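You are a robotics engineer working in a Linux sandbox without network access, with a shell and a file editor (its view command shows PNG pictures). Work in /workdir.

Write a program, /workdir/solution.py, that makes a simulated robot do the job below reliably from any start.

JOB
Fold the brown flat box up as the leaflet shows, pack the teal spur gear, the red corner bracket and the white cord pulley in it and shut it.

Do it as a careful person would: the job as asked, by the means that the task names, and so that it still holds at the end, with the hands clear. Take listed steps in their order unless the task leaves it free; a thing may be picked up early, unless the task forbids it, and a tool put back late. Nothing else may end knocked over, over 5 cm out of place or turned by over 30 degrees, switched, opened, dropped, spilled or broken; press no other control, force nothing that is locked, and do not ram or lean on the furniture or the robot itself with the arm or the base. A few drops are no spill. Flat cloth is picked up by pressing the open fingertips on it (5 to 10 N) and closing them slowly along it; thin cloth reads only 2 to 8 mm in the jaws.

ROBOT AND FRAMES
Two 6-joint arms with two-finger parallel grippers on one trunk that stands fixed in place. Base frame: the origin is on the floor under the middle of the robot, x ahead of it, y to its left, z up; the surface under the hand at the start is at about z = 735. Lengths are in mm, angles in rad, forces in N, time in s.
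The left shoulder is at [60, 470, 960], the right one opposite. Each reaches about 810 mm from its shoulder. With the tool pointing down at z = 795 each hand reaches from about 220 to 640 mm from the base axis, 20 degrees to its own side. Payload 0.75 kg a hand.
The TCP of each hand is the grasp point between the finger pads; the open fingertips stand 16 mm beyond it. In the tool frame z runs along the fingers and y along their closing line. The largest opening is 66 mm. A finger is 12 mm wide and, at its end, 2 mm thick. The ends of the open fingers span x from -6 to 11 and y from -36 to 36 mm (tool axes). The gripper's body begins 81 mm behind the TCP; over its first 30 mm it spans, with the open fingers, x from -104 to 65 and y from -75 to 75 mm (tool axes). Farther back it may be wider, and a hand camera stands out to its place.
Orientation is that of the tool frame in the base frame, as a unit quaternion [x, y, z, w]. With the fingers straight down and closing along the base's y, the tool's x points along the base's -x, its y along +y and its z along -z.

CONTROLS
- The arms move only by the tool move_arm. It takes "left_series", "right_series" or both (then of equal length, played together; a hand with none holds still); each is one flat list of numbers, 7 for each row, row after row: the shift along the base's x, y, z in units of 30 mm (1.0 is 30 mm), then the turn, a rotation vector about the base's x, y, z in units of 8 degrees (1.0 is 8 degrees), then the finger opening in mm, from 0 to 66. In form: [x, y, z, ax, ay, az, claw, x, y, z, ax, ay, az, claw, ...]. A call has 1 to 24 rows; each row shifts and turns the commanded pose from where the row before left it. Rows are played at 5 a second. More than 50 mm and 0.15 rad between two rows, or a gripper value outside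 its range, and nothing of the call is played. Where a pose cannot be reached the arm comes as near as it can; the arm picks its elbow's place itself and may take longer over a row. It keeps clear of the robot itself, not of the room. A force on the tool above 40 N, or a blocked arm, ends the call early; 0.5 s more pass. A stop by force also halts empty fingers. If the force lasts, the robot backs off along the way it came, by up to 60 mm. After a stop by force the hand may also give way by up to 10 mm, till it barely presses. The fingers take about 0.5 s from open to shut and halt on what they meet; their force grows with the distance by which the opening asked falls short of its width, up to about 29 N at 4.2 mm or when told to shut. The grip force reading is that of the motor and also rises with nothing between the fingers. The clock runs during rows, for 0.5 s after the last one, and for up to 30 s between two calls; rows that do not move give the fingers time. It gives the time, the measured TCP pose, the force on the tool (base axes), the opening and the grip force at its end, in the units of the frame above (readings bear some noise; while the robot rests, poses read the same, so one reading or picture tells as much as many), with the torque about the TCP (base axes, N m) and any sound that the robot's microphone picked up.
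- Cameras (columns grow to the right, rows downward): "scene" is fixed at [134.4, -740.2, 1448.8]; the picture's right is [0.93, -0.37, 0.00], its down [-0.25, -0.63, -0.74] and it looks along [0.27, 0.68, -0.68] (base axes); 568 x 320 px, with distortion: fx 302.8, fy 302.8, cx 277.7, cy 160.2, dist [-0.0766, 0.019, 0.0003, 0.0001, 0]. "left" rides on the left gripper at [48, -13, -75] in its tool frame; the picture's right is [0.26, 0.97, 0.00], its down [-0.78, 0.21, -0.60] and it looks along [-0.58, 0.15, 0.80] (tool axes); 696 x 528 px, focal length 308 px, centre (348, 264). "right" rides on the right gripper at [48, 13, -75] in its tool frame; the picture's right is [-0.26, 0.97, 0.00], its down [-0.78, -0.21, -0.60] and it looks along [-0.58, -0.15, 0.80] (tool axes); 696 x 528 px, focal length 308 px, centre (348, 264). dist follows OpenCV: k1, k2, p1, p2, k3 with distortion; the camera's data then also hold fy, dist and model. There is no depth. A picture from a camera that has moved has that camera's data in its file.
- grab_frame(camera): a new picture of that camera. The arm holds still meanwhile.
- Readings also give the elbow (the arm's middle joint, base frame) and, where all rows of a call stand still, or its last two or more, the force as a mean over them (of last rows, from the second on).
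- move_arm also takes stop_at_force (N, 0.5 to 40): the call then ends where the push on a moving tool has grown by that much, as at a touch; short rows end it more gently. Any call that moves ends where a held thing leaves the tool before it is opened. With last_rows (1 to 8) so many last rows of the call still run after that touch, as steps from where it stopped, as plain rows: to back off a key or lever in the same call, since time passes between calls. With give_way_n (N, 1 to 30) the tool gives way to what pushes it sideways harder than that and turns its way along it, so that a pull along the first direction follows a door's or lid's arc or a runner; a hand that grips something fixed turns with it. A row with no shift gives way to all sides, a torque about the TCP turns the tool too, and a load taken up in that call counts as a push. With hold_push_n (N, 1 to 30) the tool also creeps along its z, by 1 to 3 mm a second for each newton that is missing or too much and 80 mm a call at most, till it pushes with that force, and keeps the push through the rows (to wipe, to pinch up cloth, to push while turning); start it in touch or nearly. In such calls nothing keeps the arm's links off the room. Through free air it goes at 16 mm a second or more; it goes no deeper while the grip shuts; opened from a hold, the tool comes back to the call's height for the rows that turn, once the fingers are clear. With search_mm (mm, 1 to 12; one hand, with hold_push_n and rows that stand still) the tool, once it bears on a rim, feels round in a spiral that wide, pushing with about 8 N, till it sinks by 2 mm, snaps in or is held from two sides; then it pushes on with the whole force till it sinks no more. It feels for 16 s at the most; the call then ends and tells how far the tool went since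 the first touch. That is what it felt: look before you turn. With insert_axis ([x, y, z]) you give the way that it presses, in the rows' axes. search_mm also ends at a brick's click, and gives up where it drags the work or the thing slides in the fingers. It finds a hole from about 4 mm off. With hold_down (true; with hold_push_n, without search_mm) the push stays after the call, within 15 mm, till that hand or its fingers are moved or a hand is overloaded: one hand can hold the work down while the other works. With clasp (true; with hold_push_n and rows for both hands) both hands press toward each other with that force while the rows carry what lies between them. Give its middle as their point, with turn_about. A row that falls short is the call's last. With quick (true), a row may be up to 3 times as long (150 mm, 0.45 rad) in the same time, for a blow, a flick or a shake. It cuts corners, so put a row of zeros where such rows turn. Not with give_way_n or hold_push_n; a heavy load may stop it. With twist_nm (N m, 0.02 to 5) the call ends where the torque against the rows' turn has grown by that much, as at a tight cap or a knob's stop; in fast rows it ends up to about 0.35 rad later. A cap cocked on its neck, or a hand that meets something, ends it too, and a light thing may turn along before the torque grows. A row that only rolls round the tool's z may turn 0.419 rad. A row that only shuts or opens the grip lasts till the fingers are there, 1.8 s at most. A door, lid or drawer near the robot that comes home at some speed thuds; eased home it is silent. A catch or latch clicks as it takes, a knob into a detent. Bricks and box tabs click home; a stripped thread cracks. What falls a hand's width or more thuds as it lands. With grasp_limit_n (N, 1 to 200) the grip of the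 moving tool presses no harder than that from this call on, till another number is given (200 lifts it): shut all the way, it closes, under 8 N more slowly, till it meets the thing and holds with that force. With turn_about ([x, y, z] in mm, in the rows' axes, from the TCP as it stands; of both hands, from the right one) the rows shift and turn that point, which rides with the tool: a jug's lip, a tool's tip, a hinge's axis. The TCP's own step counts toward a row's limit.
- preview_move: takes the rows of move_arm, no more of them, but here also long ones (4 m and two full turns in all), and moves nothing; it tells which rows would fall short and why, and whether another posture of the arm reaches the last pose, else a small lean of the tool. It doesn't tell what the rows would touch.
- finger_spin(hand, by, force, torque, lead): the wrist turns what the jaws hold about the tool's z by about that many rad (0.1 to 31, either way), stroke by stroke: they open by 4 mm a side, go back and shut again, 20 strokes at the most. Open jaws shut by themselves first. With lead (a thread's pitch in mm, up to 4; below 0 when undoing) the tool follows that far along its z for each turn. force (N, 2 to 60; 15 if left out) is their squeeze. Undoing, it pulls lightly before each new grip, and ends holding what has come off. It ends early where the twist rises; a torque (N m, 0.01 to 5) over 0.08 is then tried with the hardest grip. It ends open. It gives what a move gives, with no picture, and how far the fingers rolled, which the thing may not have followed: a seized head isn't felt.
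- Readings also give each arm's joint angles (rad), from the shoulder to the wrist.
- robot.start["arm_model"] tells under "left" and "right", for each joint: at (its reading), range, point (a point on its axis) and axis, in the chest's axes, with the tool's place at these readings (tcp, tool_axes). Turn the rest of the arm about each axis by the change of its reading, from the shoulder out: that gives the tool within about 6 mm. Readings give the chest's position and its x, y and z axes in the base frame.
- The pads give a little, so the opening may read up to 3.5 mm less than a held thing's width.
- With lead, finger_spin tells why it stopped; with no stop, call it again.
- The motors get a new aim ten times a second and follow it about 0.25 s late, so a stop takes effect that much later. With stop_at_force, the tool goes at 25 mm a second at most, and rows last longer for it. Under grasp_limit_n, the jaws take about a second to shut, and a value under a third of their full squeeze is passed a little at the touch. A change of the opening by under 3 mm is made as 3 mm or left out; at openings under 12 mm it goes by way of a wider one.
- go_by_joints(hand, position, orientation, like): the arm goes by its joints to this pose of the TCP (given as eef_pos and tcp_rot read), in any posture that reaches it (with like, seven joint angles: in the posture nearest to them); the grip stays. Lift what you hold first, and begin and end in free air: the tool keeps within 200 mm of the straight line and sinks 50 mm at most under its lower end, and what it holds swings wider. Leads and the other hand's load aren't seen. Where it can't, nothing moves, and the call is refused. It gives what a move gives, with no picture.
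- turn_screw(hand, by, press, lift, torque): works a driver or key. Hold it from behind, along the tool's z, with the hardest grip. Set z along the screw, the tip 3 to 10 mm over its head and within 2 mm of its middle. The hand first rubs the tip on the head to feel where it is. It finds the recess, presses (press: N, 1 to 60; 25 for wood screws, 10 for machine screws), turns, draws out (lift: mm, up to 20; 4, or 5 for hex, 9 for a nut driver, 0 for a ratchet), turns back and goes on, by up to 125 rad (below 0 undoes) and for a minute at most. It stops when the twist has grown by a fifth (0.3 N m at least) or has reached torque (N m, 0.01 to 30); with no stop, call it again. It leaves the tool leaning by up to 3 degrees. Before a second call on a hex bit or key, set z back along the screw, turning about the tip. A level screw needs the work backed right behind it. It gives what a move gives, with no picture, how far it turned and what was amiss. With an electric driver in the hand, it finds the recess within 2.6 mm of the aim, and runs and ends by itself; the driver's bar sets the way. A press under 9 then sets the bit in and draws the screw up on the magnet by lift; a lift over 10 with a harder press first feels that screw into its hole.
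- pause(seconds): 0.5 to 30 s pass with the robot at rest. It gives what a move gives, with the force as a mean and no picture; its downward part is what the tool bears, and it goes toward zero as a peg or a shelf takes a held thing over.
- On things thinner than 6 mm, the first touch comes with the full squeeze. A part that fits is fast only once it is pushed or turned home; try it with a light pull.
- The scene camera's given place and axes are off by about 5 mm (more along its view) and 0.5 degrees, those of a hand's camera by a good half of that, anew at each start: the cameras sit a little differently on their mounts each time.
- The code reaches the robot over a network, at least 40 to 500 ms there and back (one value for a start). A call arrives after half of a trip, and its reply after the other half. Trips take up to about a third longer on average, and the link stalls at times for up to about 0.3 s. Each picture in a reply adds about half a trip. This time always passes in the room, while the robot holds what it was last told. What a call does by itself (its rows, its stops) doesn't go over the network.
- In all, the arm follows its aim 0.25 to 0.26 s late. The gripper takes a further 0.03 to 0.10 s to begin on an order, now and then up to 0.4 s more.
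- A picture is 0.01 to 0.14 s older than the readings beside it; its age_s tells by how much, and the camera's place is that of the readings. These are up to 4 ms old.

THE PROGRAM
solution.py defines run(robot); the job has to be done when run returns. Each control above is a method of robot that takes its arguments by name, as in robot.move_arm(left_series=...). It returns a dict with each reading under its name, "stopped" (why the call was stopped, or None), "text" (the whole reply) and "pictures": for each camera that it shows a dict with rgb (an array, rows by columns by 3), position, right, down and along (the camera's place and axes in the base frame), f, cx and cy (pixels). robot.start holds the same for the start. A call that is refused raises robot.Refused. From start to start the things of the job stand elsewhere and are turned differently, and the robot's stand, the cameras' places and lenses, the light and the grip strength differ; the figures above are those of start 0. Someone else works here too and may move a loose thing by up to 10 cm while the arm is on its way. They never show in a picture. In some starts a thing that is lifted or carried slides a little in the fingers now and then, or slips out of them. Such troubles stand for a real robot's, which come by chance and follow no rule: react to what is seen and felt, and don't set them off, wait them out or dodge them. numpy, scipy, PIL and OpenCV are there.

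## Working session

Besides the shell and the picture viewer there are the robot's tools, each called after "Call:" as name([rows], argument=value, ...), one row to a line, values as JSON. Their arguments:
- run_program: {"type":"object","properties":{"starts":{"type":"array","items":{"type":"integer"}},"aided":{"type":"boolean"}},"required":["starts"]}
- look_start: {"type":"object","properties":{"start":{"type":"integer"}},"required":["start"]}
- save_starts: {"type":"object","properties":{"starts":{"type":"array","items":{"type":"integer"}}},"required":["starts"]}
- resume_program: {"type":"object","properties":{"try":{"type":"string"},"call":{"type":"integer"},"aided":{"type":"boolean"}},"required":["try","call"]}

Start 0 reads:
time_s: 0.0
left_eef_pos: [409.0, 292.7, 973.5]
left_tcp_rot: [0.002, 1.0, 0.004, -0.009]
left_wrist_force: [0.4, 0.8, 0.4]
left_ft_torque: [-0.01, 0.02, 0.01]
left_opening: 66.0
left_grip_force: 0.0
left_joint angles: [0.469, 0.155, 0.0, 1.665, 0.0, 1.342, 0.466]
left_elbow: [154.0, 421.9, 1247.0]
right_eef_pos: [285.9, -35.6, 1036.2]
right_tcp_rot: [-0.004, 1.0, -0.01, -0.005]
right_wrist_force: [0.1, 0.5, 0.2]
right_ft_torque: [-0.04, -0.01, -0.02]
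right_opening: 66.0
right_grip_force: 0.1
right_joint angles: [1.091, 0.503, 0.0, 0.929, 0.002, 1.733, 1.084]
right_elbow: [151.1, -295.1, 1194.0]
chest position: [0.0, -0.1, 960.1]
chest axes: [[1.0, 0.0, 0.0], [0.0, 1.0, 0.0], [0.0, 0.0, 1.0]]
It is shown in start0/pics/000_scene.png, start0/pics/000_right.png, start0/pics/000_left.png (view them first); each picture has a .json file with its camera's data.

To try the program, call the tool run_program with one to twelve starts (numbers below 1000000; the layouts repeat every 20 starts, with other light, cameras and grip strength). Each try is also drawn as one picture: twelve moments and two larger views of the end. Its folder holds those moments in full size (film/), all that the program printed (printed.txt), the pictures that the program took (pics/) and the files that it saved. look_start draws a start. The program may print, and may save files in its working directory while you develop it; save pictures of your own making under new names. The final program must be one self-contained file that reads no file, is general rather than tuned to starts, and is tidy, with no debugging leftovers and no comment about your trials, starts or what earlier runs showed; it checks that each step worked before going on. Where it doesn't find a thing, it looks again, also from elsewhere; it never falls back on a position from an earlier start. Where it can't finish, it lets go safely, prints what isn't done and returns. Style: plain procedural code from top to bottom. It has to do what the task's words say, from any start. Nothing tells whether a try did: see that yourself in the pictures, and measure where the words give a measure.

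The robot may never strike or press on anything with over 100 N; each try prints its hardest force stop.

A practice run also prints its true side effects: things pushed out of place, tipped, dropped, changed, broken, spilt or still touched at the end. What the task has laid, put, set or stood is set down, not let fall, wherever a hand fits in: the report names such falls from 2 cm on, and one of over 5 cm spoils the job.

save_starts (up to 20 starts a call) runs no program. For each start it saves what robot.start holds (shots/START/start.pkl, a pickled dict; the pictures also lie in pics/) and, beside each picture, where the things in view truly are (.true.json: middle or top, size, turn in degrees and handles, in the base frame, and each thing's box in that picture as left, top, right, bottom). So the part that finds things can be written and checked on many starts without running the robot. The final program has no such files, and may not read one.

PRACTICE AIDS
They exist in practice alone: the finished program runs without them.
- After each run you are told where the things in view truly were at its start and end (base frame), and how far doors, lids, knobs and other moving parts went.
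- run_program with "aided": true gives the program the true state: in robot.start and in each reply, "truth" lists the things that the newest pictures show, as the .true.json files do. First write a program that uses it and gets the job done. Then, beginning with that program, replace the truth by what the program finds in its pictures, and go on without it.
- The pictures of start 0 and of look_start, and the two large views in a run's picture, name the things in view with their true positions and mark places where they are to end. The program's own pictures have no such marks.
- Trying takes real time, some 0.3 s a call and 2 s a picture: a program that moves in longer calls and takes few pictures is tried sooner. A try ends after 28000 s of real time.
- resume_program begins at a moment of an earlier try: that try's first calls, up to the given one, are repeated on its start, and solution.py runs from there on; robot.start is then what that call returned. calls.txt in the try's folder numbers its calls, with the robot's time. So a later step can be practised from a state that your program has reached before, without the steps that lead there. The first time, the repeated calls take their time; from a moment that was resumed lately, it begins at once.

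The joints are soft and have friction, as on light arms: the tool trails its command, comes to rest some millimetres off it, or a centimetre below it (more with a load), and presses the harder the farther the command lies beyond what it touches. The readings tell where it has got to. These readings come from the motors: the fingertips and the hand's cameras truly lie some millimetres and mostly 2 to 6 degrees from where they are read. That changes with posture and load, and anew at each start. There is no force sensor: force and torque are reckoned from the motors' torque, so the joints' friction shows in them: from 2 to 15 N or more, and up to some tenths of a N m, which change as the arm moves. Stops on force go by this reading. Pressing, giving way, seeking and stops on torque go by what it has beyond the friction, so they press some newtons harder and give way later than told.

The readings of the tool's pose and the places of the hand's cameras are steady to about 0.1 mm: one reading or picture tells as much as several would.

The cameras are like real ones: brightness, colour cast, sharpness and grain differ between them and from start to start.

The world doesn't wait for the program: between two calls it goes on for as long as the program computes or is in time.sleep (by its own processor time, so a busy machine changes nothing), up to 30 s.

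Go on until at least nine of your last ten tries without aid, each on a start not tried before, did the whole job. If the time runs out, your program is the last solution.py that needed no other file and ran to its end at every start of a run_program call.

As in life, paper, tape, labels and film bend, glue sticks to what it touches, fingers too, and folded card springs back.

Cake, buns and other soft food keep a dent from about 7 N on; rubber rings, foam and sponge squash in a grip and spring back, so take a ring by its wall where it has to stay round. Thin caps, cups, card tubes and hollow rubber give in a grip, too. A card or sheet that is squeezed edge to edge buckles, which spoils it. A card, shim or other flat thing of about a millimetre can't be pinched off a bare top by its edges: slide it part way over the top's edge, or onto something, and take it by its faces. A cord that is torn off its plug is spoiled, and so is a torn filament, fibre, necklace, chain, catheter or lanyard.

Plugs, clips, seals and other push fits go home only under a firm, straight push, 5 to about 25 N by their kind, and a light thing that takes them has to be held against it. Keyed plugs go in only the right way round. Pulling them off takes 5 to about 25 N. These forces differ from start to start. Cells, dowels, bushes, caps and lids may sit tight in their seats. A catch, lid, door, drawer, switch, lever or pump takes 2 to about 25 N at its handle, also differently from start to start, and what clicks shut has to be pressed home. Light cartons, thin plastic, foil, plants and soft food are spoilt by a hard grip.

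```bash
cd /workdir; ls -laR . | head -50; cat start0/pics/*.json; nproc; free -g; python3 -c "import cv2, scipy, numpy; print(cv2.__version__, scipy.__version__, numpy.__version__)"; pip list 2>/dev/null
```

```text
.:
total 16
drwxr-xr-x  4 agent agent 4096 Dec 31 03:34 .
drwxr-xr-x 22 root  root  4096 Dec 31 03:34 ..
drwxr-xr-x  2 agent agent 4096 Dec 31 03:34 pics
drwxr-xr-x  3 agent agent 4096 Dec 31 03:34 start0

./pics:
total 8
drwxr-xr-x 2 agent agent 4096 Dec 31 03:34 .
drwxr-xr-x 4 agent agent 4096 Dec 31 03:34 ..

./start0:
total 12
drwxr-xr-x 3 agent agent 4096 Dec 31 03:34 .
drwxr-xr-x 4 agent agent 4096 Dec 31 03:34 ..
drwxr-xr-x 2 agent agent 4096 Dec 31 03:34 pics

./start0/pics:
total 1136
drwxr-xr-x 2 agent agent   4096 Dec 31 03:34 .
drwxr-xr-x 3 agent agent   4096 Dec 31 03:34 ..
-rw-r--r-- 1 agent agent    194 Jan  1  1970 000_left.json
-rw-r--r-- 1 agent agent 379562 Jan  1  1970 000_left.png
-rw-r--r-- 1 agent agent    198 Jan  1  1970 000_right.json
-rw-r--r-- 1 agent agent 464294 Jan  1  1970 000_right.png
-rw-r--r-- 1 agent agent    274 Jan  1  1970 000_scene.json
-rw-r--r-- 1 agent agent 292082 Jan  1  1970 000_scene.png
{"position": [362.1, 279.3, 1049.4], "right": [-0.254, 0.9672, 0.0119], "down": [0.7879, 0.1998, 0.5826], "along": [0.561, 0.1574, -0.8127], "f": 307.6, "cx": 348.0, "cy": 264.0, "age_s": 0.076}{"position": [239.4, -21.6, 1109.7], "right": [0.2487, 0.9683, -0.0244], "down": [0.7841, -0.1865, 0.5919], "along": [0.5686, -0.1663, -0.8056], "f": 307.6, "cx": 348.0, "cy": 264.0, "age_s": 0.093}{"position": [134.4, -740.2, 1448.8], "right": [0.9306, -0.3662, 0.0], "down": [-0.2479, -0.6301, -0.7358], "along": [0.2694, 0.6847, -0.6772], "f": 302.8, "cx": 277.7, "cy": 160.2, "fy": 302.8, "dist": [-0.0766, 0.019, 0.0003, 0.0001, 0], "model":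 "radial", "age_s": 0.084}2
               total        used        free      shared  buff/cache   available
Mem:               3           0           3           0           0           3
Swap:              0           0           0
4.12.0 1.16.1 2.3.5
```

View /workdir/start0/pics/000_scene.png

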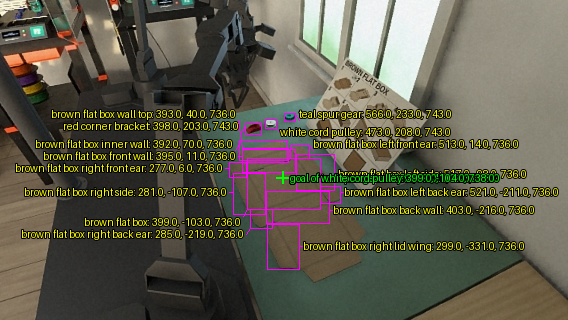

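View /workdir/start0/pics/000_right.png

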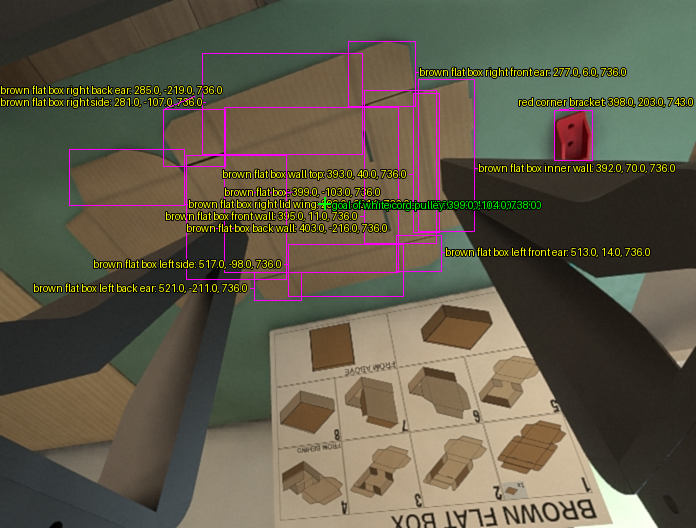

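View /workdir/start0/pics/000_left.png

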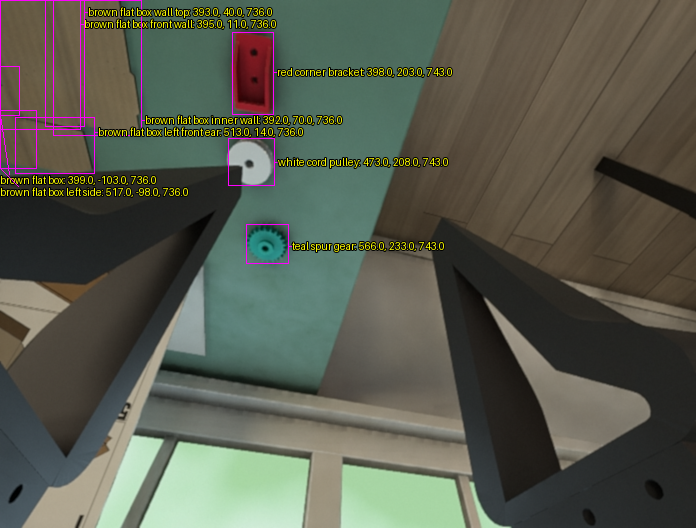

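Call:
save_starts(starts=[0,1,2,3,4,5,6,7,8,9,10,11,12,13,14,15,16,17,18,19])

```text
shots/0: start.pkl, pics/000_scene.true.json, pics/000_right.true.json, pics/000_left.true.json
shots/1: start.pkl, pics/000_scene.true.json, pics/000_right.true.json, pics/000_left.true.json
shots/2: start.pkl, pics/000_scene.true.json, pics/000_right.true.json, pics/000_left.true.json
shots/3: start.pkl, pics/000_scene.true.json, pics/000_right.true.json, pics/000_left.true.json
shots/4: start.pkl, pics/000_scene.true.json, pics/000_right.true.json, pics/000_left.true.json
shots/5: start.pkl, pics/000_scene.true.json, pics/000_right.true.json, pics/000_left.true.json
shots/6: start.pkl, pics/000_scene.true.json, pics/000_right.true.json, pics/000_left.true.json
shots/7: start.pkl, pics/000_scene.true.json, pics/000_right.true.json, pics/000_left.true.json
shots/8: start.pkl, pics/000_scene.true.json, pics/000_right.true.json, pics/000_left.true.json
shots/9: start.pkl, pics/000_scene.true.json, pics/000_right.true.json, pics/000_left.true.json
shots/10: start.pkl, pics/000_scene.true.json, pics/000_right.true.json, pics/000_left.true.json
shots/11: start.pkl, pics/000_scene.true.json, pics/000_right.true.json, pics/000_left.true.json
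shots/12: start.pkl, pics/000_scene.true.json, pics/000_right.true.json, pics/000_left.true.json
shots/13: start.pkl, pics/000_scene.true.json, pics/000_right.true.json, pics/000_left.true.json
shots/14: start.pkl, pics/000_scene.true.json, pics/000_right.true.json, pics/000_left.true.json
shots/15: start.pkl, pics/000_scene.true.json, pics/000_right.true.json, pics/000_left.true.json
shots/16: start.pkl, pics/000_scene.true.json, pics/000_right.true.json, pics/000_left.true.json
shots/17: start.pkl, pics/000_scene.true.json, pics/000_right.true.json, pics/000_left.true.json
shots/18: start.pkl, pics/000_scene.true.json, pics/000_right.true.json, pics/000_left.true.json
shots/19: start.pkl, pics/000_scene.true.json, pics/000_right.true.json, pics/000_left.true.json
```

```bash
cd /workdir; ls -R shots | head -40; ls pics | head
```

```text
shots:
0
1
10
11
12
13
14
15
16
17
18
19
2
3
4
5
6
7
8
9

shots/0:
pics
start.pkl

shots/0/pics:
000_left.json
000_left.png
000_left.true.json
000_right.json
000_right.png
000_right.true.json
000_scene.json
000_scene.png
000_scene.true.json

shots/1:
pics
start.pkl
```

```bash
cd /workdir; cat shots/0/pics/000_scene.true.json; echo; cat shots/0/pics/000_right.true.json; python3 -c "
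import pickle
d=pickle.load(open('shots/0/start.pkl','rb'))
for k,v in d.items():
    if k=='pictures':
        for c,p in v.items(): print(c,{a:(b if a!='rgb' else b.shape) for a,b in p.items()})
    else: print(k,v)
"
```

```text
{"time_s": 0.0, "things": [{"name": "brown flat box", "centre": [399.0, -103.0, 736.0], "size": [183.0, 173.0, 3.0], "yaw": -178.0, "tilt": 0, "foot_top_z": [735.0, 738.0], "box": [247, 158, 320, 209]}, {"name": "teal spur gear", "centre": [566.0, 233.0, 743.0], "size": [47.0, 47.0, 17.0], "yaw": -23.0, "tilt": 0, "foot_top_z": [735.0, 752.0], "box": [284, 113, 295, 121]}, {"name": "brown flat box inside", "top": [399.0, -104.0, 738.0], "size": [156.0, 136.0], "yaw": -178.0}, {"name": "red corner bracket", "centre": [398.0, 203.0, 743.0], "size": [56.0, 30.0, 17.0], "yaw": -174.0, "tilt": 0, "foot_top_z": [735.0, 752.0], "box": [245, 123, 261, 134]}, {"name": "white cord pulley", "centre": [473.0, 208.0, 743.0], "size": [42.0, 42.0, 16.0], "yaw": -98.0, "tilt": 0, "foot_top_z": [735.0, 751.0], "box": [265, 119, 276, 128]}, {"name": "brown flat box right front ear", "centre": [277.0, 6.0, 736.0], "handles": [[280.0, 28.0, 736.0]], "moves": "turns", "axis": [1.0, 0.04, 0.0], "pivot": [277.0, -24.0, 736.0], "now": -0.0, "shut_open": [90.0, 0.0], "box": [229, 162, 246, 177]}, {"name": "brown flat box right side", "centre": [281.0, -107.0, 736.0], "moves": "turns", "axis": [-0.04, 1.0, 0.0], "pivot": [307.0, -106.0, 736.0], "now": 0.0, "shut_open": [90.0, 0.0], "box": [233, 173, 265, 214]}, {"name": "brown flat box front wall", "centre": [395.0, 11.0, 736.0], "moves": "turns", "axis": [1.0, 0.04, 0.0], "pivot": [396.0, -16.0, 736.0], "now": -0.0, "shut_open": [90.0, 0.0], "box": [242, 149, 295, 172]}, {"name": "brown flat box inner wall", "centre":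 [392.0, 70.0, 736.0], "handles": [[392.0, 88.0, 736.0]], "moves": "turns", "axis": [1.0, 0.04, 0.0], "pivot": [393.0, 44.0, 736.0], "now": -0.0, "shut_open": [90.0, 0.0], "box": [239, 140, 287, 160]}, {"name": "brown flat box wall top", "centre": [393.0, 40.0, 736.0], "moves": "turns", "axis": [1.0, 0.04, 0.0], "pivot": [394.0, 37.0, 736.0], "now": -0.0, "shut_open": [90.0, 0.0], "box": [242, 148, 288, 162]}, {"name": "brown flat box right back ear", "centre": [285.0, -219.0, 736.0], "handles": [[290.0, -242.0, 736.0]], "moves": "turns", "axis": [-1.0, -0.04, 0.0], "pivot": [283.0, -190.0, 736.0], "now": 0.0, "shut_open": [90.0, 0.0], "box": [250, 209, 272, 228]}, {"name": "brown flat box back wall", "centre": [403.0, -216.0, 736.0], "moves": "turns", "axis": [-1.0, -0.04, 0.0], "pivot": [402.0, -189.0, 736.0], "now": -0.0, "shut_open": [90.0, 0.0], "box": [266, 191, 329, 223]}, {"name": "brown flat box left front ear", "centre": [513.0, 14.0, 736.0], "handles": [[501.0, 36.0, 736.0]], "moves": "turns", "axis": [1.0, 0.04, 0.0], "pivot": [514.0, -15.0, 736.0], "now": -0.0, "shut_open": [90.0, 0.0], "box": [290, 145, 309, 158]}, {"name": "brown flat box left side", "centre": [517.0, -98.0, 736.0], "moves": "turns", "axis": [0.04, -1.0, 0.0], "pivot": [490.0, -99.0, 736.0], "now": 0.0, "shut_open": [90.0, 0.0], "box": [296, 154, 334, 190]}, {"name": "brown flat box left back ear", "centre": [521.0, -211.0, 736.0], "handles": [[511.0, -234.0, 736.0]], "moves": "turns", "axis": [-1.0, -0.04, 0.0], "pivot": [520.0, -181.0, 736.0], "now": 0.0, "shut_open": [90.0, 0.0], "box": [320, 186, 340, 203]}, {"name": "brown flat box right lid wing", "centre": [299.0, -331.0, 736.0], "handles": [[284.0, -344.0, 736.0]], "moves": "turns", "axis": [-0.04, 1.0, 0.0], "pivot": [320.0, -327.0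, 736.0], "now": 0.0, "shut_open": [90.0, 0.0], "box": [267, 224, 299, 269]}]}
{"time_s": 0.0, "things": [{"name": "brown flat box", "centre": [399.0, -103.0, 736.0], "size": [183.0, 173.0, 3.0], "yaw": -178.0, "tilt": 0, "foot_top_z": [735.0, 738.0], "box": [224, 107, 398, 272]}, {"name": "teal spur gear", "centre": [566.0, 233.0, 743.0], "size": [47.0, 47.0, 17.0], "yaw": -23.0, "tilt": 0, "foot_top_z": [735.0, 752.0]}, {"name": "brown flat box inside", "top": [399.0, -104.0, 738.0], "size": [156.0, 136.0], "yaw": -178.0}, {"name": "red corner bracket", "centre": [398.0, 203.0, 743.0], "size": [56.0, 30.0, 17.0], "yaw": -174.0, "tilt": 0, "foot_top_z": [735.0, 752.0], "box": [554, 110, 592, 160]}, {"name": "white cord pulley", "centre": [473.0, 208.0, 743.0], "size": [42.0, 42.0, 16.0], "yaw": -98.0, "tilt": 0, "foot_top_z": [735.0, 751.0]}, {"name": "brown flat box right front ear", "centre": [277.0, 6.0, 736.0], "handles": [[280.0, 28.0, 736.0]], "moves": "turns", "axis": [1.0, 0.04, 0.0], "pivot": [277.0, -24.0, 736.0], "now": -0.0, "shut_open": [90.0, 0.0], "box": [348, 41, 415, 106]}, {"name": "brown flat box right side", "centre": [281.0, -107.0, 736.0], "moves": "turns", "axis": [-0.04, 1.0, 0.0], "pivot": [307.0, -106.0, 736.0], "now": 0.0, "shut_open": [90.0, 0.0], "box": [202, 53, 362, 154]}, {"name": "brown flat box front wall", "centre": [395.0, 11.0, 736.0], "moves": "turns", "axis": [1.0, 0.04, 0.0], "pivot": [396.0, -16.0, 736.0], "now": -0.0, "shut_open": [90.0, 0.0], "box": [364, 90, 436, 243]}, {"name": "brown flat box inner wall", "centre": [392.0, 70.0, 736.0], "handles": [[392.0, 88.0, 736.0]], "moves": "turns", "axis": [1.0, 0.04, 0.0], "pivot": [393.0, 44.0, 736.0], "now": -0.0, "shut_open": [90.0, 0.0], "box": [418, 79, 474, 231]}, {"name": "brown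 flat box wall top", "centre": [393.0, 40.0, 736.0], "moves": "turns", "axis": [1.0, 0.04, 0.0], "pivot": [394.0, 37.0, 736.0], "now": -0.0, "shut_open": [90.0, 0.0], "box": [413, 93, 439, 232]}, {"name": "brown flat box right back ear", "centre": [285.0, -219.0, 736.0], "handles": [[290.0, -242.0, 736.0]], "moves": "turns", "axis": [-1.0, -0.04, 0.0], "pivot": [283.0, -190.0, 736.0], "now": 0.0, "shut_open": [90.0, 0.0], "box": [163, 109, 225, 166]}, {"name": "brown flat box back wall", "centre": [403.0, -216.0, 736.0], "moves": "turns", "axis": [-1.0, -0.04, 0.0], "pivot": [402.0, -189.0, 736.0], "now": -0.0, "shut_open": [90.0, 0.0], "box": [186, 155, 286, 279]}, {"name": "brown flat box left front ear", "centre": [513.0, 14.0, 736.0], "handles": [[501.0, 36.0, 736.0]], "moves": "turns", "axis": [1.0, 0.04, 0.0], "pivot": [514.0, -15.0, 736.0], "now": -0.0, "shut_open": [90.0, 0.0], "box": [396, 235, 441, 271]}, {"name": "brown flat box left side", "centre": [517.0, -98.0, 736.0], "moves": "turns", "axis": [0.04, -1.0, 0.0], "pivot": [490.0, -99.0, 736.0], "now": 0.0, "shut_open": [90.0, 0.0], "box": [288, 244, 403, 296]}, {"name": "brown flat box left back ear", "centre": [521.0, -211.0, 736.0], "handles": [[511.0, -234.0, 736.0]], "moves": "turns", "axis": [-1.0, -0.04, 0.0], "pivot": [520.0, -181.0, 736.0], "now": 0.0, "shut_open": [90.0, 0.0], "box": [254, 272, 301, 300]}, {"name": "brown flat box right lid wing", "centre": [299.0, -331.0, 736.0], "handles": [[284.0, -344.0, 736.0]], "moves": "turns", "axis": [-0.04, 1.0, 0.0], "pivot": [320.0, -327.0, 736.0], "now": 0.0, "shut_open": [90.0, 0.0], "box": [69, 149, 184, 205]}]}stopped None
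text time_s: 0.0
left_eef_pos: [409.0, 292.7, 973.5]
left_tcp_rot: [0.002, 1.0, 0.004, -0.009]
left_wrist_force: [0.4, 0.8, 0.4]
left_ft_torque: [-0.01, 0.02, 0.01]
left_opening: 66.0
left_grip_force: 0.0
left_joint angles: [0.469, 0.155, 0.0, 1.665, 0.0, 1.342, 0.466]
left_elbow: [154.0, 421.9, 1247.0]
right_eef_pos: [285.9, -35.6, 1036.2]
right_tcp_rot: [-0.004, 1.0, -0.01, -0.005]
right_wrist_force: [0.1, 0.5, 0.2]
right_ft_torque: [-0.04, -0.01, -0.02]
right_opening: 66.0
right_grip_force: 0.1
right_joint angles: [1.091, 0.503, 0.0, 0.929, 0.002, 1.733, 1.084]
right_elbow: [151.1, -295.1, 1194.0]
chest position: [0.0, -0.1, 960.1]
chest axes: [[1.0, 0.0, 0.0], [0.0, 1.0, 0.0], [0.0, 0.0, 1.0]]
time_s 0.0
left_eef_pos [409.0, 292.7, 973.5]
left_tcp_rot [0.002, 1.0, 0.004, -0.009]
left_wrist_force [0.4, 0.8, 0.4]
left_ft_torque [-0.01, 0.02, 0.01]
left_opening 66.0
left_grip_force 0.0
left_joint angles [0.469, 0.155, 0.0, 1.665, 0.0, 1.342, 0.466]
left_elbow [154.0, 421.9, 1247.0]
right_eef_pos [285.9, -35.6, 1036.2]
right_tcp_rot [-0.004, 1.0, -0.01, -0.005]
right_wrist_force [0.1, 0.5, 0.2]
right_ft_torque [-0.04, -0.01, -0.02]
right_opening 66.0
right_grip_force 0.1
right_joint angles [1.091, 0.503, 0.0, 0.929, 0.002, 1.733, 1.084]
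right_elbow [151.1, -295.1, 1194.0]
chest position [0.0, -0.1, 960.1]
chest axes [[1.0, 0.0, 0.0], [0.0, 1.0, 0.0], [0.0, 0.0, 1.0]]
scene {'position': array([ 134.4, -740.2, 1448.8]), 'right': array([ 0.9306, -0.3662,  0.    ]), 'down': array([-0.2479, -0.6301, -0.7358]), 'along': array([ 0.2694,  0.6847, -0.6772]), 'f': 302.8, 'cx': 277.7, 'cy': 160.2, 'fy': 302.8, 'dist': array([-0.0766,  0.019 ,  0.0003,  0.0001,  0.    ]), 'model': 'radial', 'age_s': 0.084, 'rgb': (320, 568, 3)}
right {'position': array([ 239.4,  -21.6, 1109.7]), 'right': array([ 0.2487,  0.9683, -0.0244]), 'down': array([ 0.7841, -0.1865,  0.5919]), 'along': array([ 0.5686, -0.1663, -0.8056]), 'f': 307.6, 'cx': 348.0, 'cy': 264.0, 'age_s': 0.093, 'rgb': (528, 696, 3)}
left {'position': array([ 362.1,  279.3, 1049.4]), 'right': array([-0.254 ,  0.9672,  0.0119]), 'down': array([0.7879, 0.1998, 0.5826]), 'along': array([ 0.561 ,  0.1574, -0.8127]), 'f': 307.6, 'cx': 348.0, 'cy': 264.0, 'age_s': 0.076, 'rgb': (528, 696, 3)}
arm_model {'left': {'at': [0.47019, 0.15499, 0.0, 1.66557, 0.00035, 1.34286, 0.46635], 'range': [[-3.05433, 3.05433], [-1.81514, 1.22173], [0.0, 0.0], [0.03491, 3.10669], [-3.05433, 3.05433], [-1.8326, 2.19911], [-3.05433, 3.05433]], 'point': [[60.0, 470.0, -48.0], [60.0, 470.0, 0.0], [60.0, 470.0, 0.0], [153.7, 422.4, 287.2], [326.5, 334.6, 237.8], [412.9, 290.7, 213.1], [410.8, 291.7, 108.4]], 'axis': [[0.0, 0.0, -1.0], [0.4531, 0.8915, 0.0], [0.0, 0.0, 0.0], [0.4531, 0.8915, 0.0], [-0.8638, 0.439, 0.2471], [0.453, 0.8915, -0.0003], [0.0195, -0.0096, 0.9998]], 'slides': [False, False, False, False, False, False, False], 'tcp': [409.0, 292.6, 13.4], 'tool_axes': [[-0.9998, 0.0029, 0.0188], [0.003, 1.0, 0.0096], [-0.0187, 0.0096, -0.9998]]}, 'right': {'at': [1.09066, 0.50335, 0.0,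 0.92782, 0.00105, 1.73311, 1.08333], 'range': [[-3.05433, 3.05433], [-1.81514, 1.22173], [0.0, 0.0], [0.03491, 3.10669], [-3.05433, 3.05433], [-1.8326, 2.19911], [-3.05433, 3.05433]], 'point': [[60.0, -470.0, -48.1], [60.0, -470.0, 0.0], [60.0, -470.0, 0.0], [150.9, -295.4, 234.1], [242.4, -119.7, 261.9], [288.1, -31.9, 275.9], [286.9, -34.0, 171.1]], 'axis': [[0.0, 0.0, 1.0], [-0.887, 0.4619, 0.0], [0.0, 0.0, 0.0], [-0.887, 0.4619, 0.0], [0.4574, 0.8783, 0.1392], [-0.887, 0.4617, 0.001], [-0.0113, -0.0196, -0.9997]], 'slides': [False, False, False, False, False, False, False], 'tcp': [285.9, -35.8, 76.2], 'tool_axes': [[-0.9999, -0.0066, 0.0106], [-0.0068, 0.9998, -0.0195], [-0.0105, -0.0196, -0.9998]]}}
```

```bash
cd /workdir; mkdir -p tmp; python3 -c "
import cv2, numpy as np
ims=[cv2.imread(f'shots/{i}/pics/000_scene.png') for i in range(20)]
print([i.shape for i in ims])
for k in range(2):
  rows=[np.hstack([cv2.resize(im,(568,320)) for im in ims[k*9+r*3:k*9+r*3+3]]) for r in range(3)]
  cv2.imwrite(f'tmp/scenes{k}.png',np.vstack(rows))
im=cv2.imread('shots/0/pics/000_right.png')
cv2.imwrite('tmp/r0.png',cv2.resize(cv2.rotate(im,cv2.ROTATE_180),None,fx=2.2,fy=2.2,interpolation=cv2.INTER_CUBIC))
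"
```

```text
[(320, 568, 3), (320, 568, 3), (320, 568, 3), (320, 568, 3), (320, 568, 3), (320, 568, 3), (320, 568, 3), (320, 568, 3), (320, 568, 3), (320, 568, 3), (320, 568, 3), (320, 568, 3), (320, 568, 3), (320, 568, 3), (320, 568, 3), (320, 568, 3), (320, 568, 3), (320, 568, 3), (320, 568, 3), (320, 568, 3)]
```

View /workdir/tmp/scenes0.png

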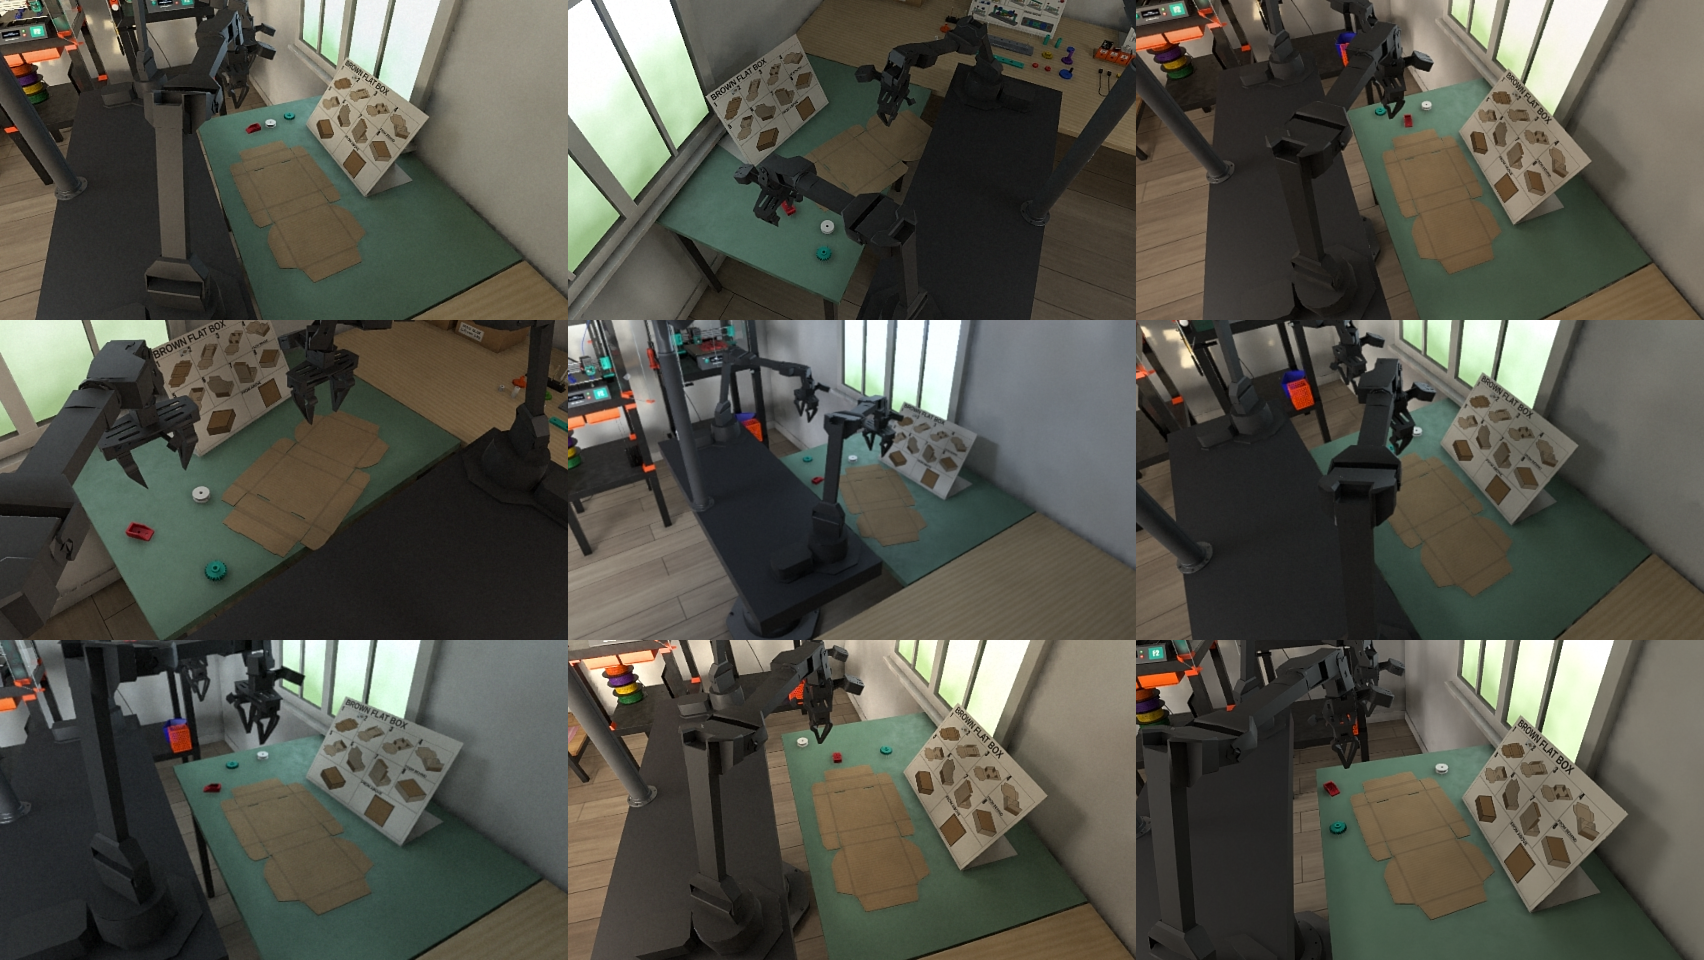

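View /workdir/tmp/r0.png

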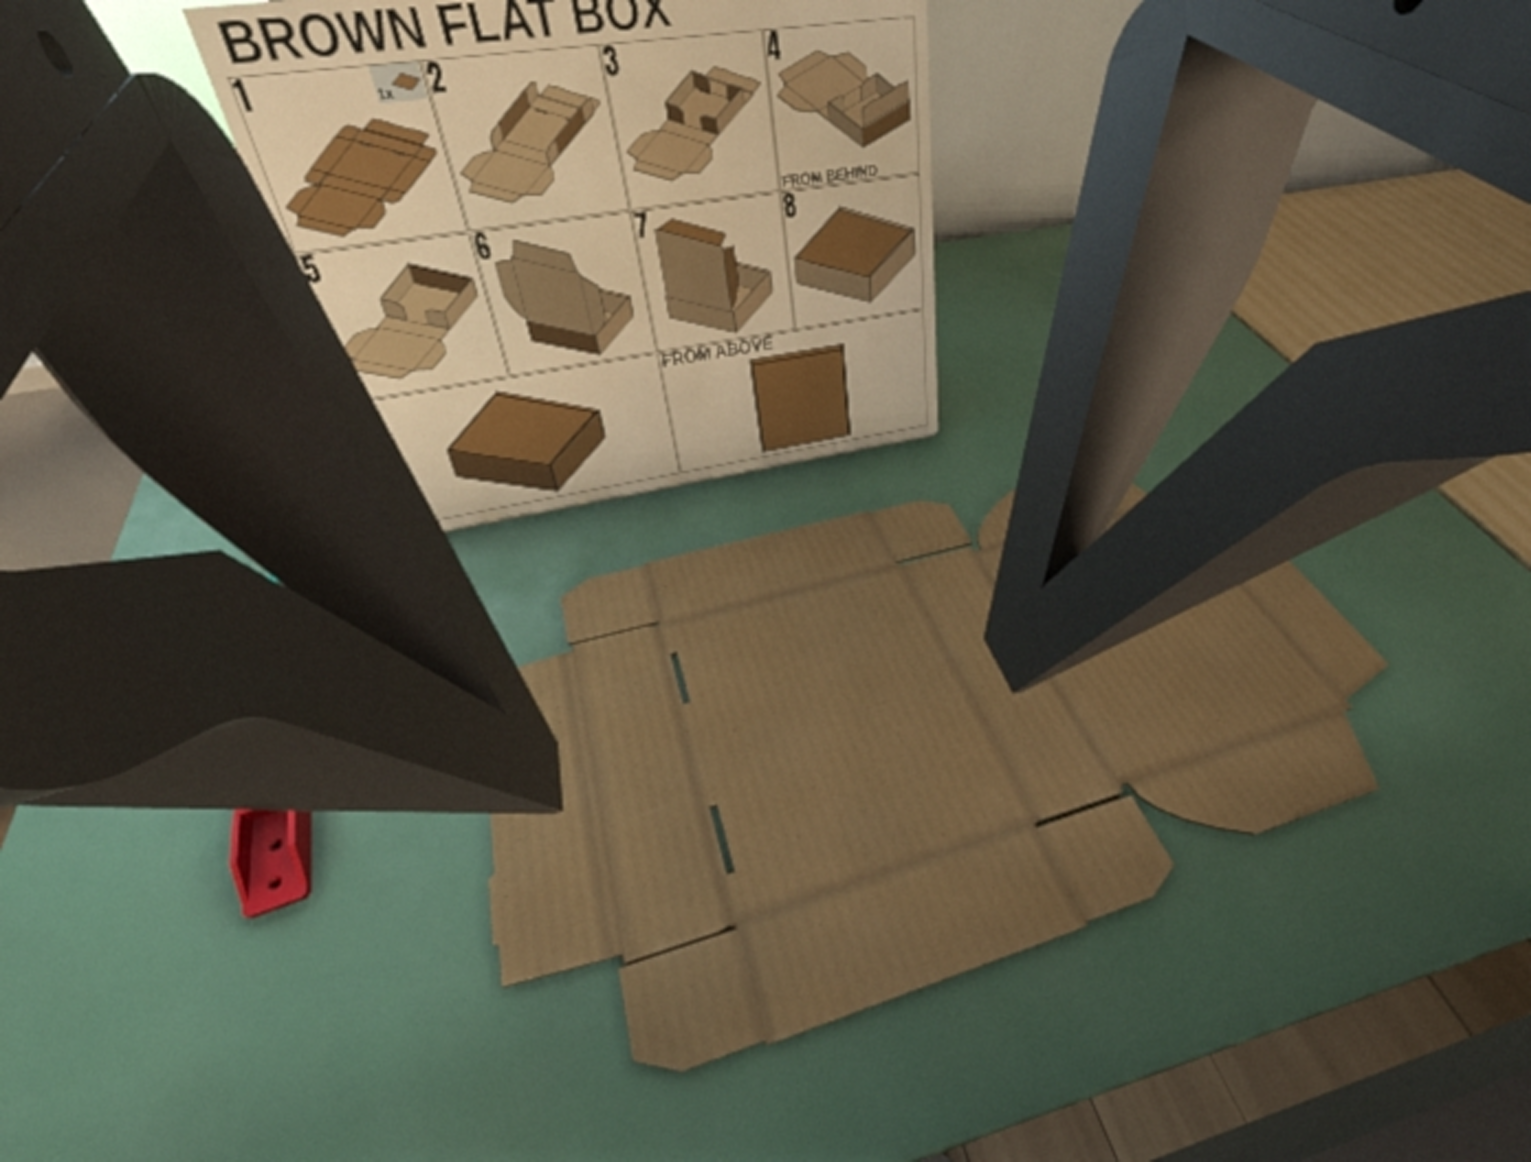

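```bash
cd /workdir; cat > tmp/lay.py <<'E'
import json,pickle,numpy as np
for i in range(20):
    T={}
    for c in ['scene','left','right']:
        for t in json.load(open(f'shots/{i}/pics/000_{c}.true.json'))['things']:
            T[t['name']]=t
    d=pickle.load(open(f'shots/{i}/start.pkl','rb'))
    b=T['brown flat box']
    print(i,b['centre'],b['size'],b['yaw'],'|',*[(n.split()[0],[int(x) for x in T[n]['centre']],[int(x) for x in T[n]['size']],int(T[n]['yaw'])) for n in T if 'box' not in n], 'cam',d['pictures']['scene']['position'], 'sh',d['arm_model']['left']['point'][1], d['chest position'])
    if i<4: print([n for n in T])
E
python3 tmp/lay.py
```

```text
0 [399.0, -103.0, 736.0] [183.0, 173.0, 3.0] -178.0 | ('teal', [566, 233, 743], [47, 47, 17], -23) ('red', [398, 203, 743], [56, 30, 17], -174) ('white', [473, 208, 743], [42, 42, 16], -98) cam [ 134.4 -740.2 1448.8] sh [60.0, 470.0, 0.0] [0.0, -0.1, 960.1]
['brown flat box', 'teal spur gear', 'brown flat box inside', 'red corner bracket', 'white cord pulley', 'brown flat box right front ear', 'brown flat box right side', 'brown flat box front wall', 'brown flat box inner wall', 'brown flat box wall top', 'brown flat box right back ear', 'brown flat box back wall', 'brown flat box left front ear', 'brown flat box left side', 'brown flat box left back ear', 'brown flat box right lid wing']
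1 [395.0, -16.0, 736.0] [183.0, 173.0, 3.0] 153.0 | ('teal', [349, 333, 743], [47, 47, 17], 104) ('red', [526, 231, 743], [56, 30, 17], -34) ('white', [376, 248, 743], [42, 42, 16], -49) cam [  96.   790.4 1890.7] sh [60.0, 470.0, 0.0] [0.0, 0.1, 959.8]
['brown flat box', 'teal spur gear', 'brown flat box inside', 'red corner bracket', 'white cord pulley', 'brown flat box inner wall', 'brown flat box right side', 'brown flat box right back ear', 'brown flat box right front ear', 'brown flat box wall top', 'brown flat box back wall', 'brown flat box front wall', 'brown flat box right lid wing', 'brown flat box lid', 'brown flat box left side', 'brown flat box left back ear']
2 [450.0, -174.0, 736.0] [183.0, 173.0, 3.0] 177.0 | ('teal', [376, 187, 743], [47, 47, 17], -83) ('red', [464, 91, 743], [56, 30, 17], -105) ('white', [568, 148, 743], [42, 42, 16], 25) cam [ 180.8 -712.2 1573.7] sh [60.0, 470.0, 0.0] [-0.1, 0.0, 959.9]
['brown flat box', 'teal spur gear', 'brown flat box inside', 'red corner bracket', 'white cord pulley', 'brown flat box inner wall', 'brown flat box right side', 'brown flat box right front ear', 'brown flat box wall top', 'brown flat box right back ear', 'brown flat box front wall', 'brown flat box back wall', 'brown flat box left side', 'brown flat box right lid wing', 'brown flat box left front ear', 'brown flat box lid']
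3 [394.0, -111.0, 736.0] [183.0, 173.0, 3.0] -162.0 | ('teal', [310, 184, 743], [47, 47, 17], 67) ('red', [501, 269, 743], [56, 30, 17], -143) ('white', [514, 100, 743], [42, 42, 16], -59) cam [-119.   365.1 1486.3] sh [60.0, 470.0, 0.0] [0.1, -0.1, 960.2]
['brown flat box', 'teal spur gear', 'brown flat box inside', 'red corner bracket', 'white cord pulley', 'brown flat box right side', 'brown flat box front wall', 'brown flat box right front ear', 'brown flat box wall top', 'brown flat box back wall', 'brown flat box right back ear', 'brown flat box inner wall', 'brown flat box left side', 'brown flat box left front ear', 'brown flat box left back ear', 'brown flat box lid']
4 [474.0, -172.0, 736.0] [183.0, 173.0, 3.0] 160.0 | ('teal', [355, 204, 743], [47, 47, 17], 53) ('red', [306, 21, 743], [56, 30, 17], 19) ('white', [537, 82, 743], [42, 42, 16], 159) cam [ -427.8 -1287.6  1756.8] sh [60.0, 470.0, 0.0] [0.0, 0.2, 960.0]
5 [438.0, -76.0, 736.0] [183.0, 173.0, 3.0] 179.0 | ('teal', [458, 176, 743], [47, 47, 17], -166) ('white', [593, 210, 743], [42, 42, 16], -149) cam [  68.5 -604.9 1532.9] sh [60.0, 470.0, 0.0] [0.1, 0.1, 960.1]
6 [468.0, -201.0, 736.0] [183.0, 173.0, 3.0] 179.0 | ('teal', [446, 144, 743], [47, 47, 17], -86) ('red', [332, 23, 743], [56, 30, 17], 152) ('white', [577, 158, 743], [42, 42, 16], 102) cam [ 123.6 -886.4 1329.1] sh [60.0, 470.0, 0.0] [-0.0, -0.1, 959.9]
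7 [448.0, -131.0, 736.0] [183.0, 173.0, 3.0] 177.0 | ('teal', [629, 121, 743], [47, 47, 17], -133) ('red', [435, 132, 743], [56, 30, 17], 83) ('white', [323, 256, 743], [42, 42, 16], 12) cam [ 234.7 -776.8 1514.3] sh [60.0, 470.0, 0.0] [-0.0, 0.1, 959.9]
8 [497.0, -9.0, 736.0] [183.0, 173.0, 3.0] -174.0 | ('teal', [295, -21, 743], [47, 47, 17], -14) ('red', [291, 161, 743], [56, 30, 17], -66) ('white', [663, 177, 743], [42, 42, 16], -174) cam [ 326.5 -778.8 1447. ] sh [60.0, 470.0, 0.0] [-0.0, -0.2, 959.9]
9 [346.0, -61.0, 736.0] [183.0, 173.0, 3.0] 175.0 | ('teal', [264, 234, 743], [47, 47, 17], -113) ('red', [381, 215, 743], [56, 30, 17], 30) ('white', [456, 172, 743], [42, 42, 16], 156) cam [ 150.4 -769.6 1392.5] sh [60.0, 470.0, 0.0] [0.3, 0.2, 960.1]
10 [340.0, -31.0, 736.0] [183.0, 173.0, 3.0] -168.0 | ('teal', [476, 249, 743], [47, 47, 17], -40) ('red', [373, 292, 743], [56, 30, 17], 169) ('white', [249, 208, 743], [42, 42, 16], -43) cam [ 151.2 -742.1 1377.6] sh [60.0, 470.0, 0.0] [-0.0, 0.1, 960.1]
11 [416.0, -62.0, 736.0] [183.0, 173.0, 3.0] 148.0 | ('teal', [484, 189, 743], [47, 47, 17], -175) ('red', [310, 229, 743], [56, 30, 17], 118) ('white', [400, 186, 743], [42, 42, 16], 27) cam [  40.3  330.7 1624.4] sh [60.0, 470.0, 0.0] [-0.0, 0.1, 960.0]
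12 [406.0, -68.0, 736.0] [183.0, 173.0, 3.0] 167.0 | ('teal', [505, 209, 743], [47, 47, 17], -57) ('red', [608, 279, 743], [56, 30, 17], 165) ('white', [377, 234, 743], [42, 42, 16], 77) cam [ 185.8 -689.4 1546.5] sh [60.0, 470.0, 0.0] [0.2, 0.1, 960.0]
13 [414.0, -66.0, 736.0] [183.0, 173.0, 3.0] 144.0 | ('teal', [417, 180, 743], [47, 47, 17], 139) ('red', [404, 273, 743], [56, 30, 17], 131) ('white', [273, 159, 743], [42, 42, 16], 113) cam [ -341.5 -1205.1  1844.6] sh [60.0, 470.0, 0.0] [0.0, -0.1, 960.0]
14 [342.0, -94.0, 736.0] [183.0, 173.0, 3.0] -179.0 | ('teal', [551, 82, 743], [47, 47, 17], 81) ('red', [461, 141, 743], [56, 30, 17], 18) ('white', [349, 231, 743], [42, 42, 16], 33) cam [ -51.4 -691.3 1424.1] sh [60.0, 470.0, 0.0] [-0.2, 0.1, 960.0]
15 [463.0, -79.0, 736.0] [183.0, 173.0, 3.0] -170.0 | ('teal', [342, 183, 743], [47, 47, 17], 145) ('red', [540, 184, 743], [56, 30, 17], -164) ('white', [416, 157, 743], [42, 42, 16], -87) cam [-204.   331.1 1351.8] sh [60.0, 470.0, 0.0] [0.0, 0.0, 960.0]
16 [454.0, -75.0, 736.0] [183.0, 173.0, 3.0] -172.0 | ('teal', [466, 289, 743], [47, 47, 17], -171) ('red', [612, 173, 743], [56, 30, 17], 174) ('white', [297, 248, 743], [42, 42, 16], 102) cam [-391.6 -778.9 1620.4] sh [60.0, 470.0, 0.0] [-0.0, 0.1, 960.0]
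17 [413.0, -158.0, 736.0] [183.0, 173.0, 3.0] 151.0 | ('teal', [469, 140, 743], [47, 47, 17], 29) ('red', [257, 184, 743], [56, 30, 17], 136) ('white', [305, 79, 743], [42, 42, 16], -4) cam [ -511.3 -1195.7  1816.5] sh [60.0, 470.0, 0.0] [0.0, -0.2, 960.1]
18 [432.0, -192.0, 736.0] [183.0, 173.0, 3.0] 152.0 | ('teal', [441, 99, 743], [47, 47, 17], -152) ('red', [297, -15, 743], [56, 30, 17], -85) ('white', [309, 160, 743], [42, 42, 16], 149) cam [ 150.1 -765.8 1572. ] sh [60.0, 470.0, 0.0] [0.0, 0.0, 960.2]
19 [406.0, -127.0, 736.0] [183.0, 173.0, 3.0] 179.0 | ('teal', [422, 232, 743], [47, 47, 17], 46) ('red', [352, 127, 743], [56, 30, 17], 12) ('white', [448, 118, 743], [42, 42, 16], 77) cam [-208.5 -967.3 1561.5] sh [60.0, 470.0, 0.0] [-0.1, -0.2, 960.0]
```

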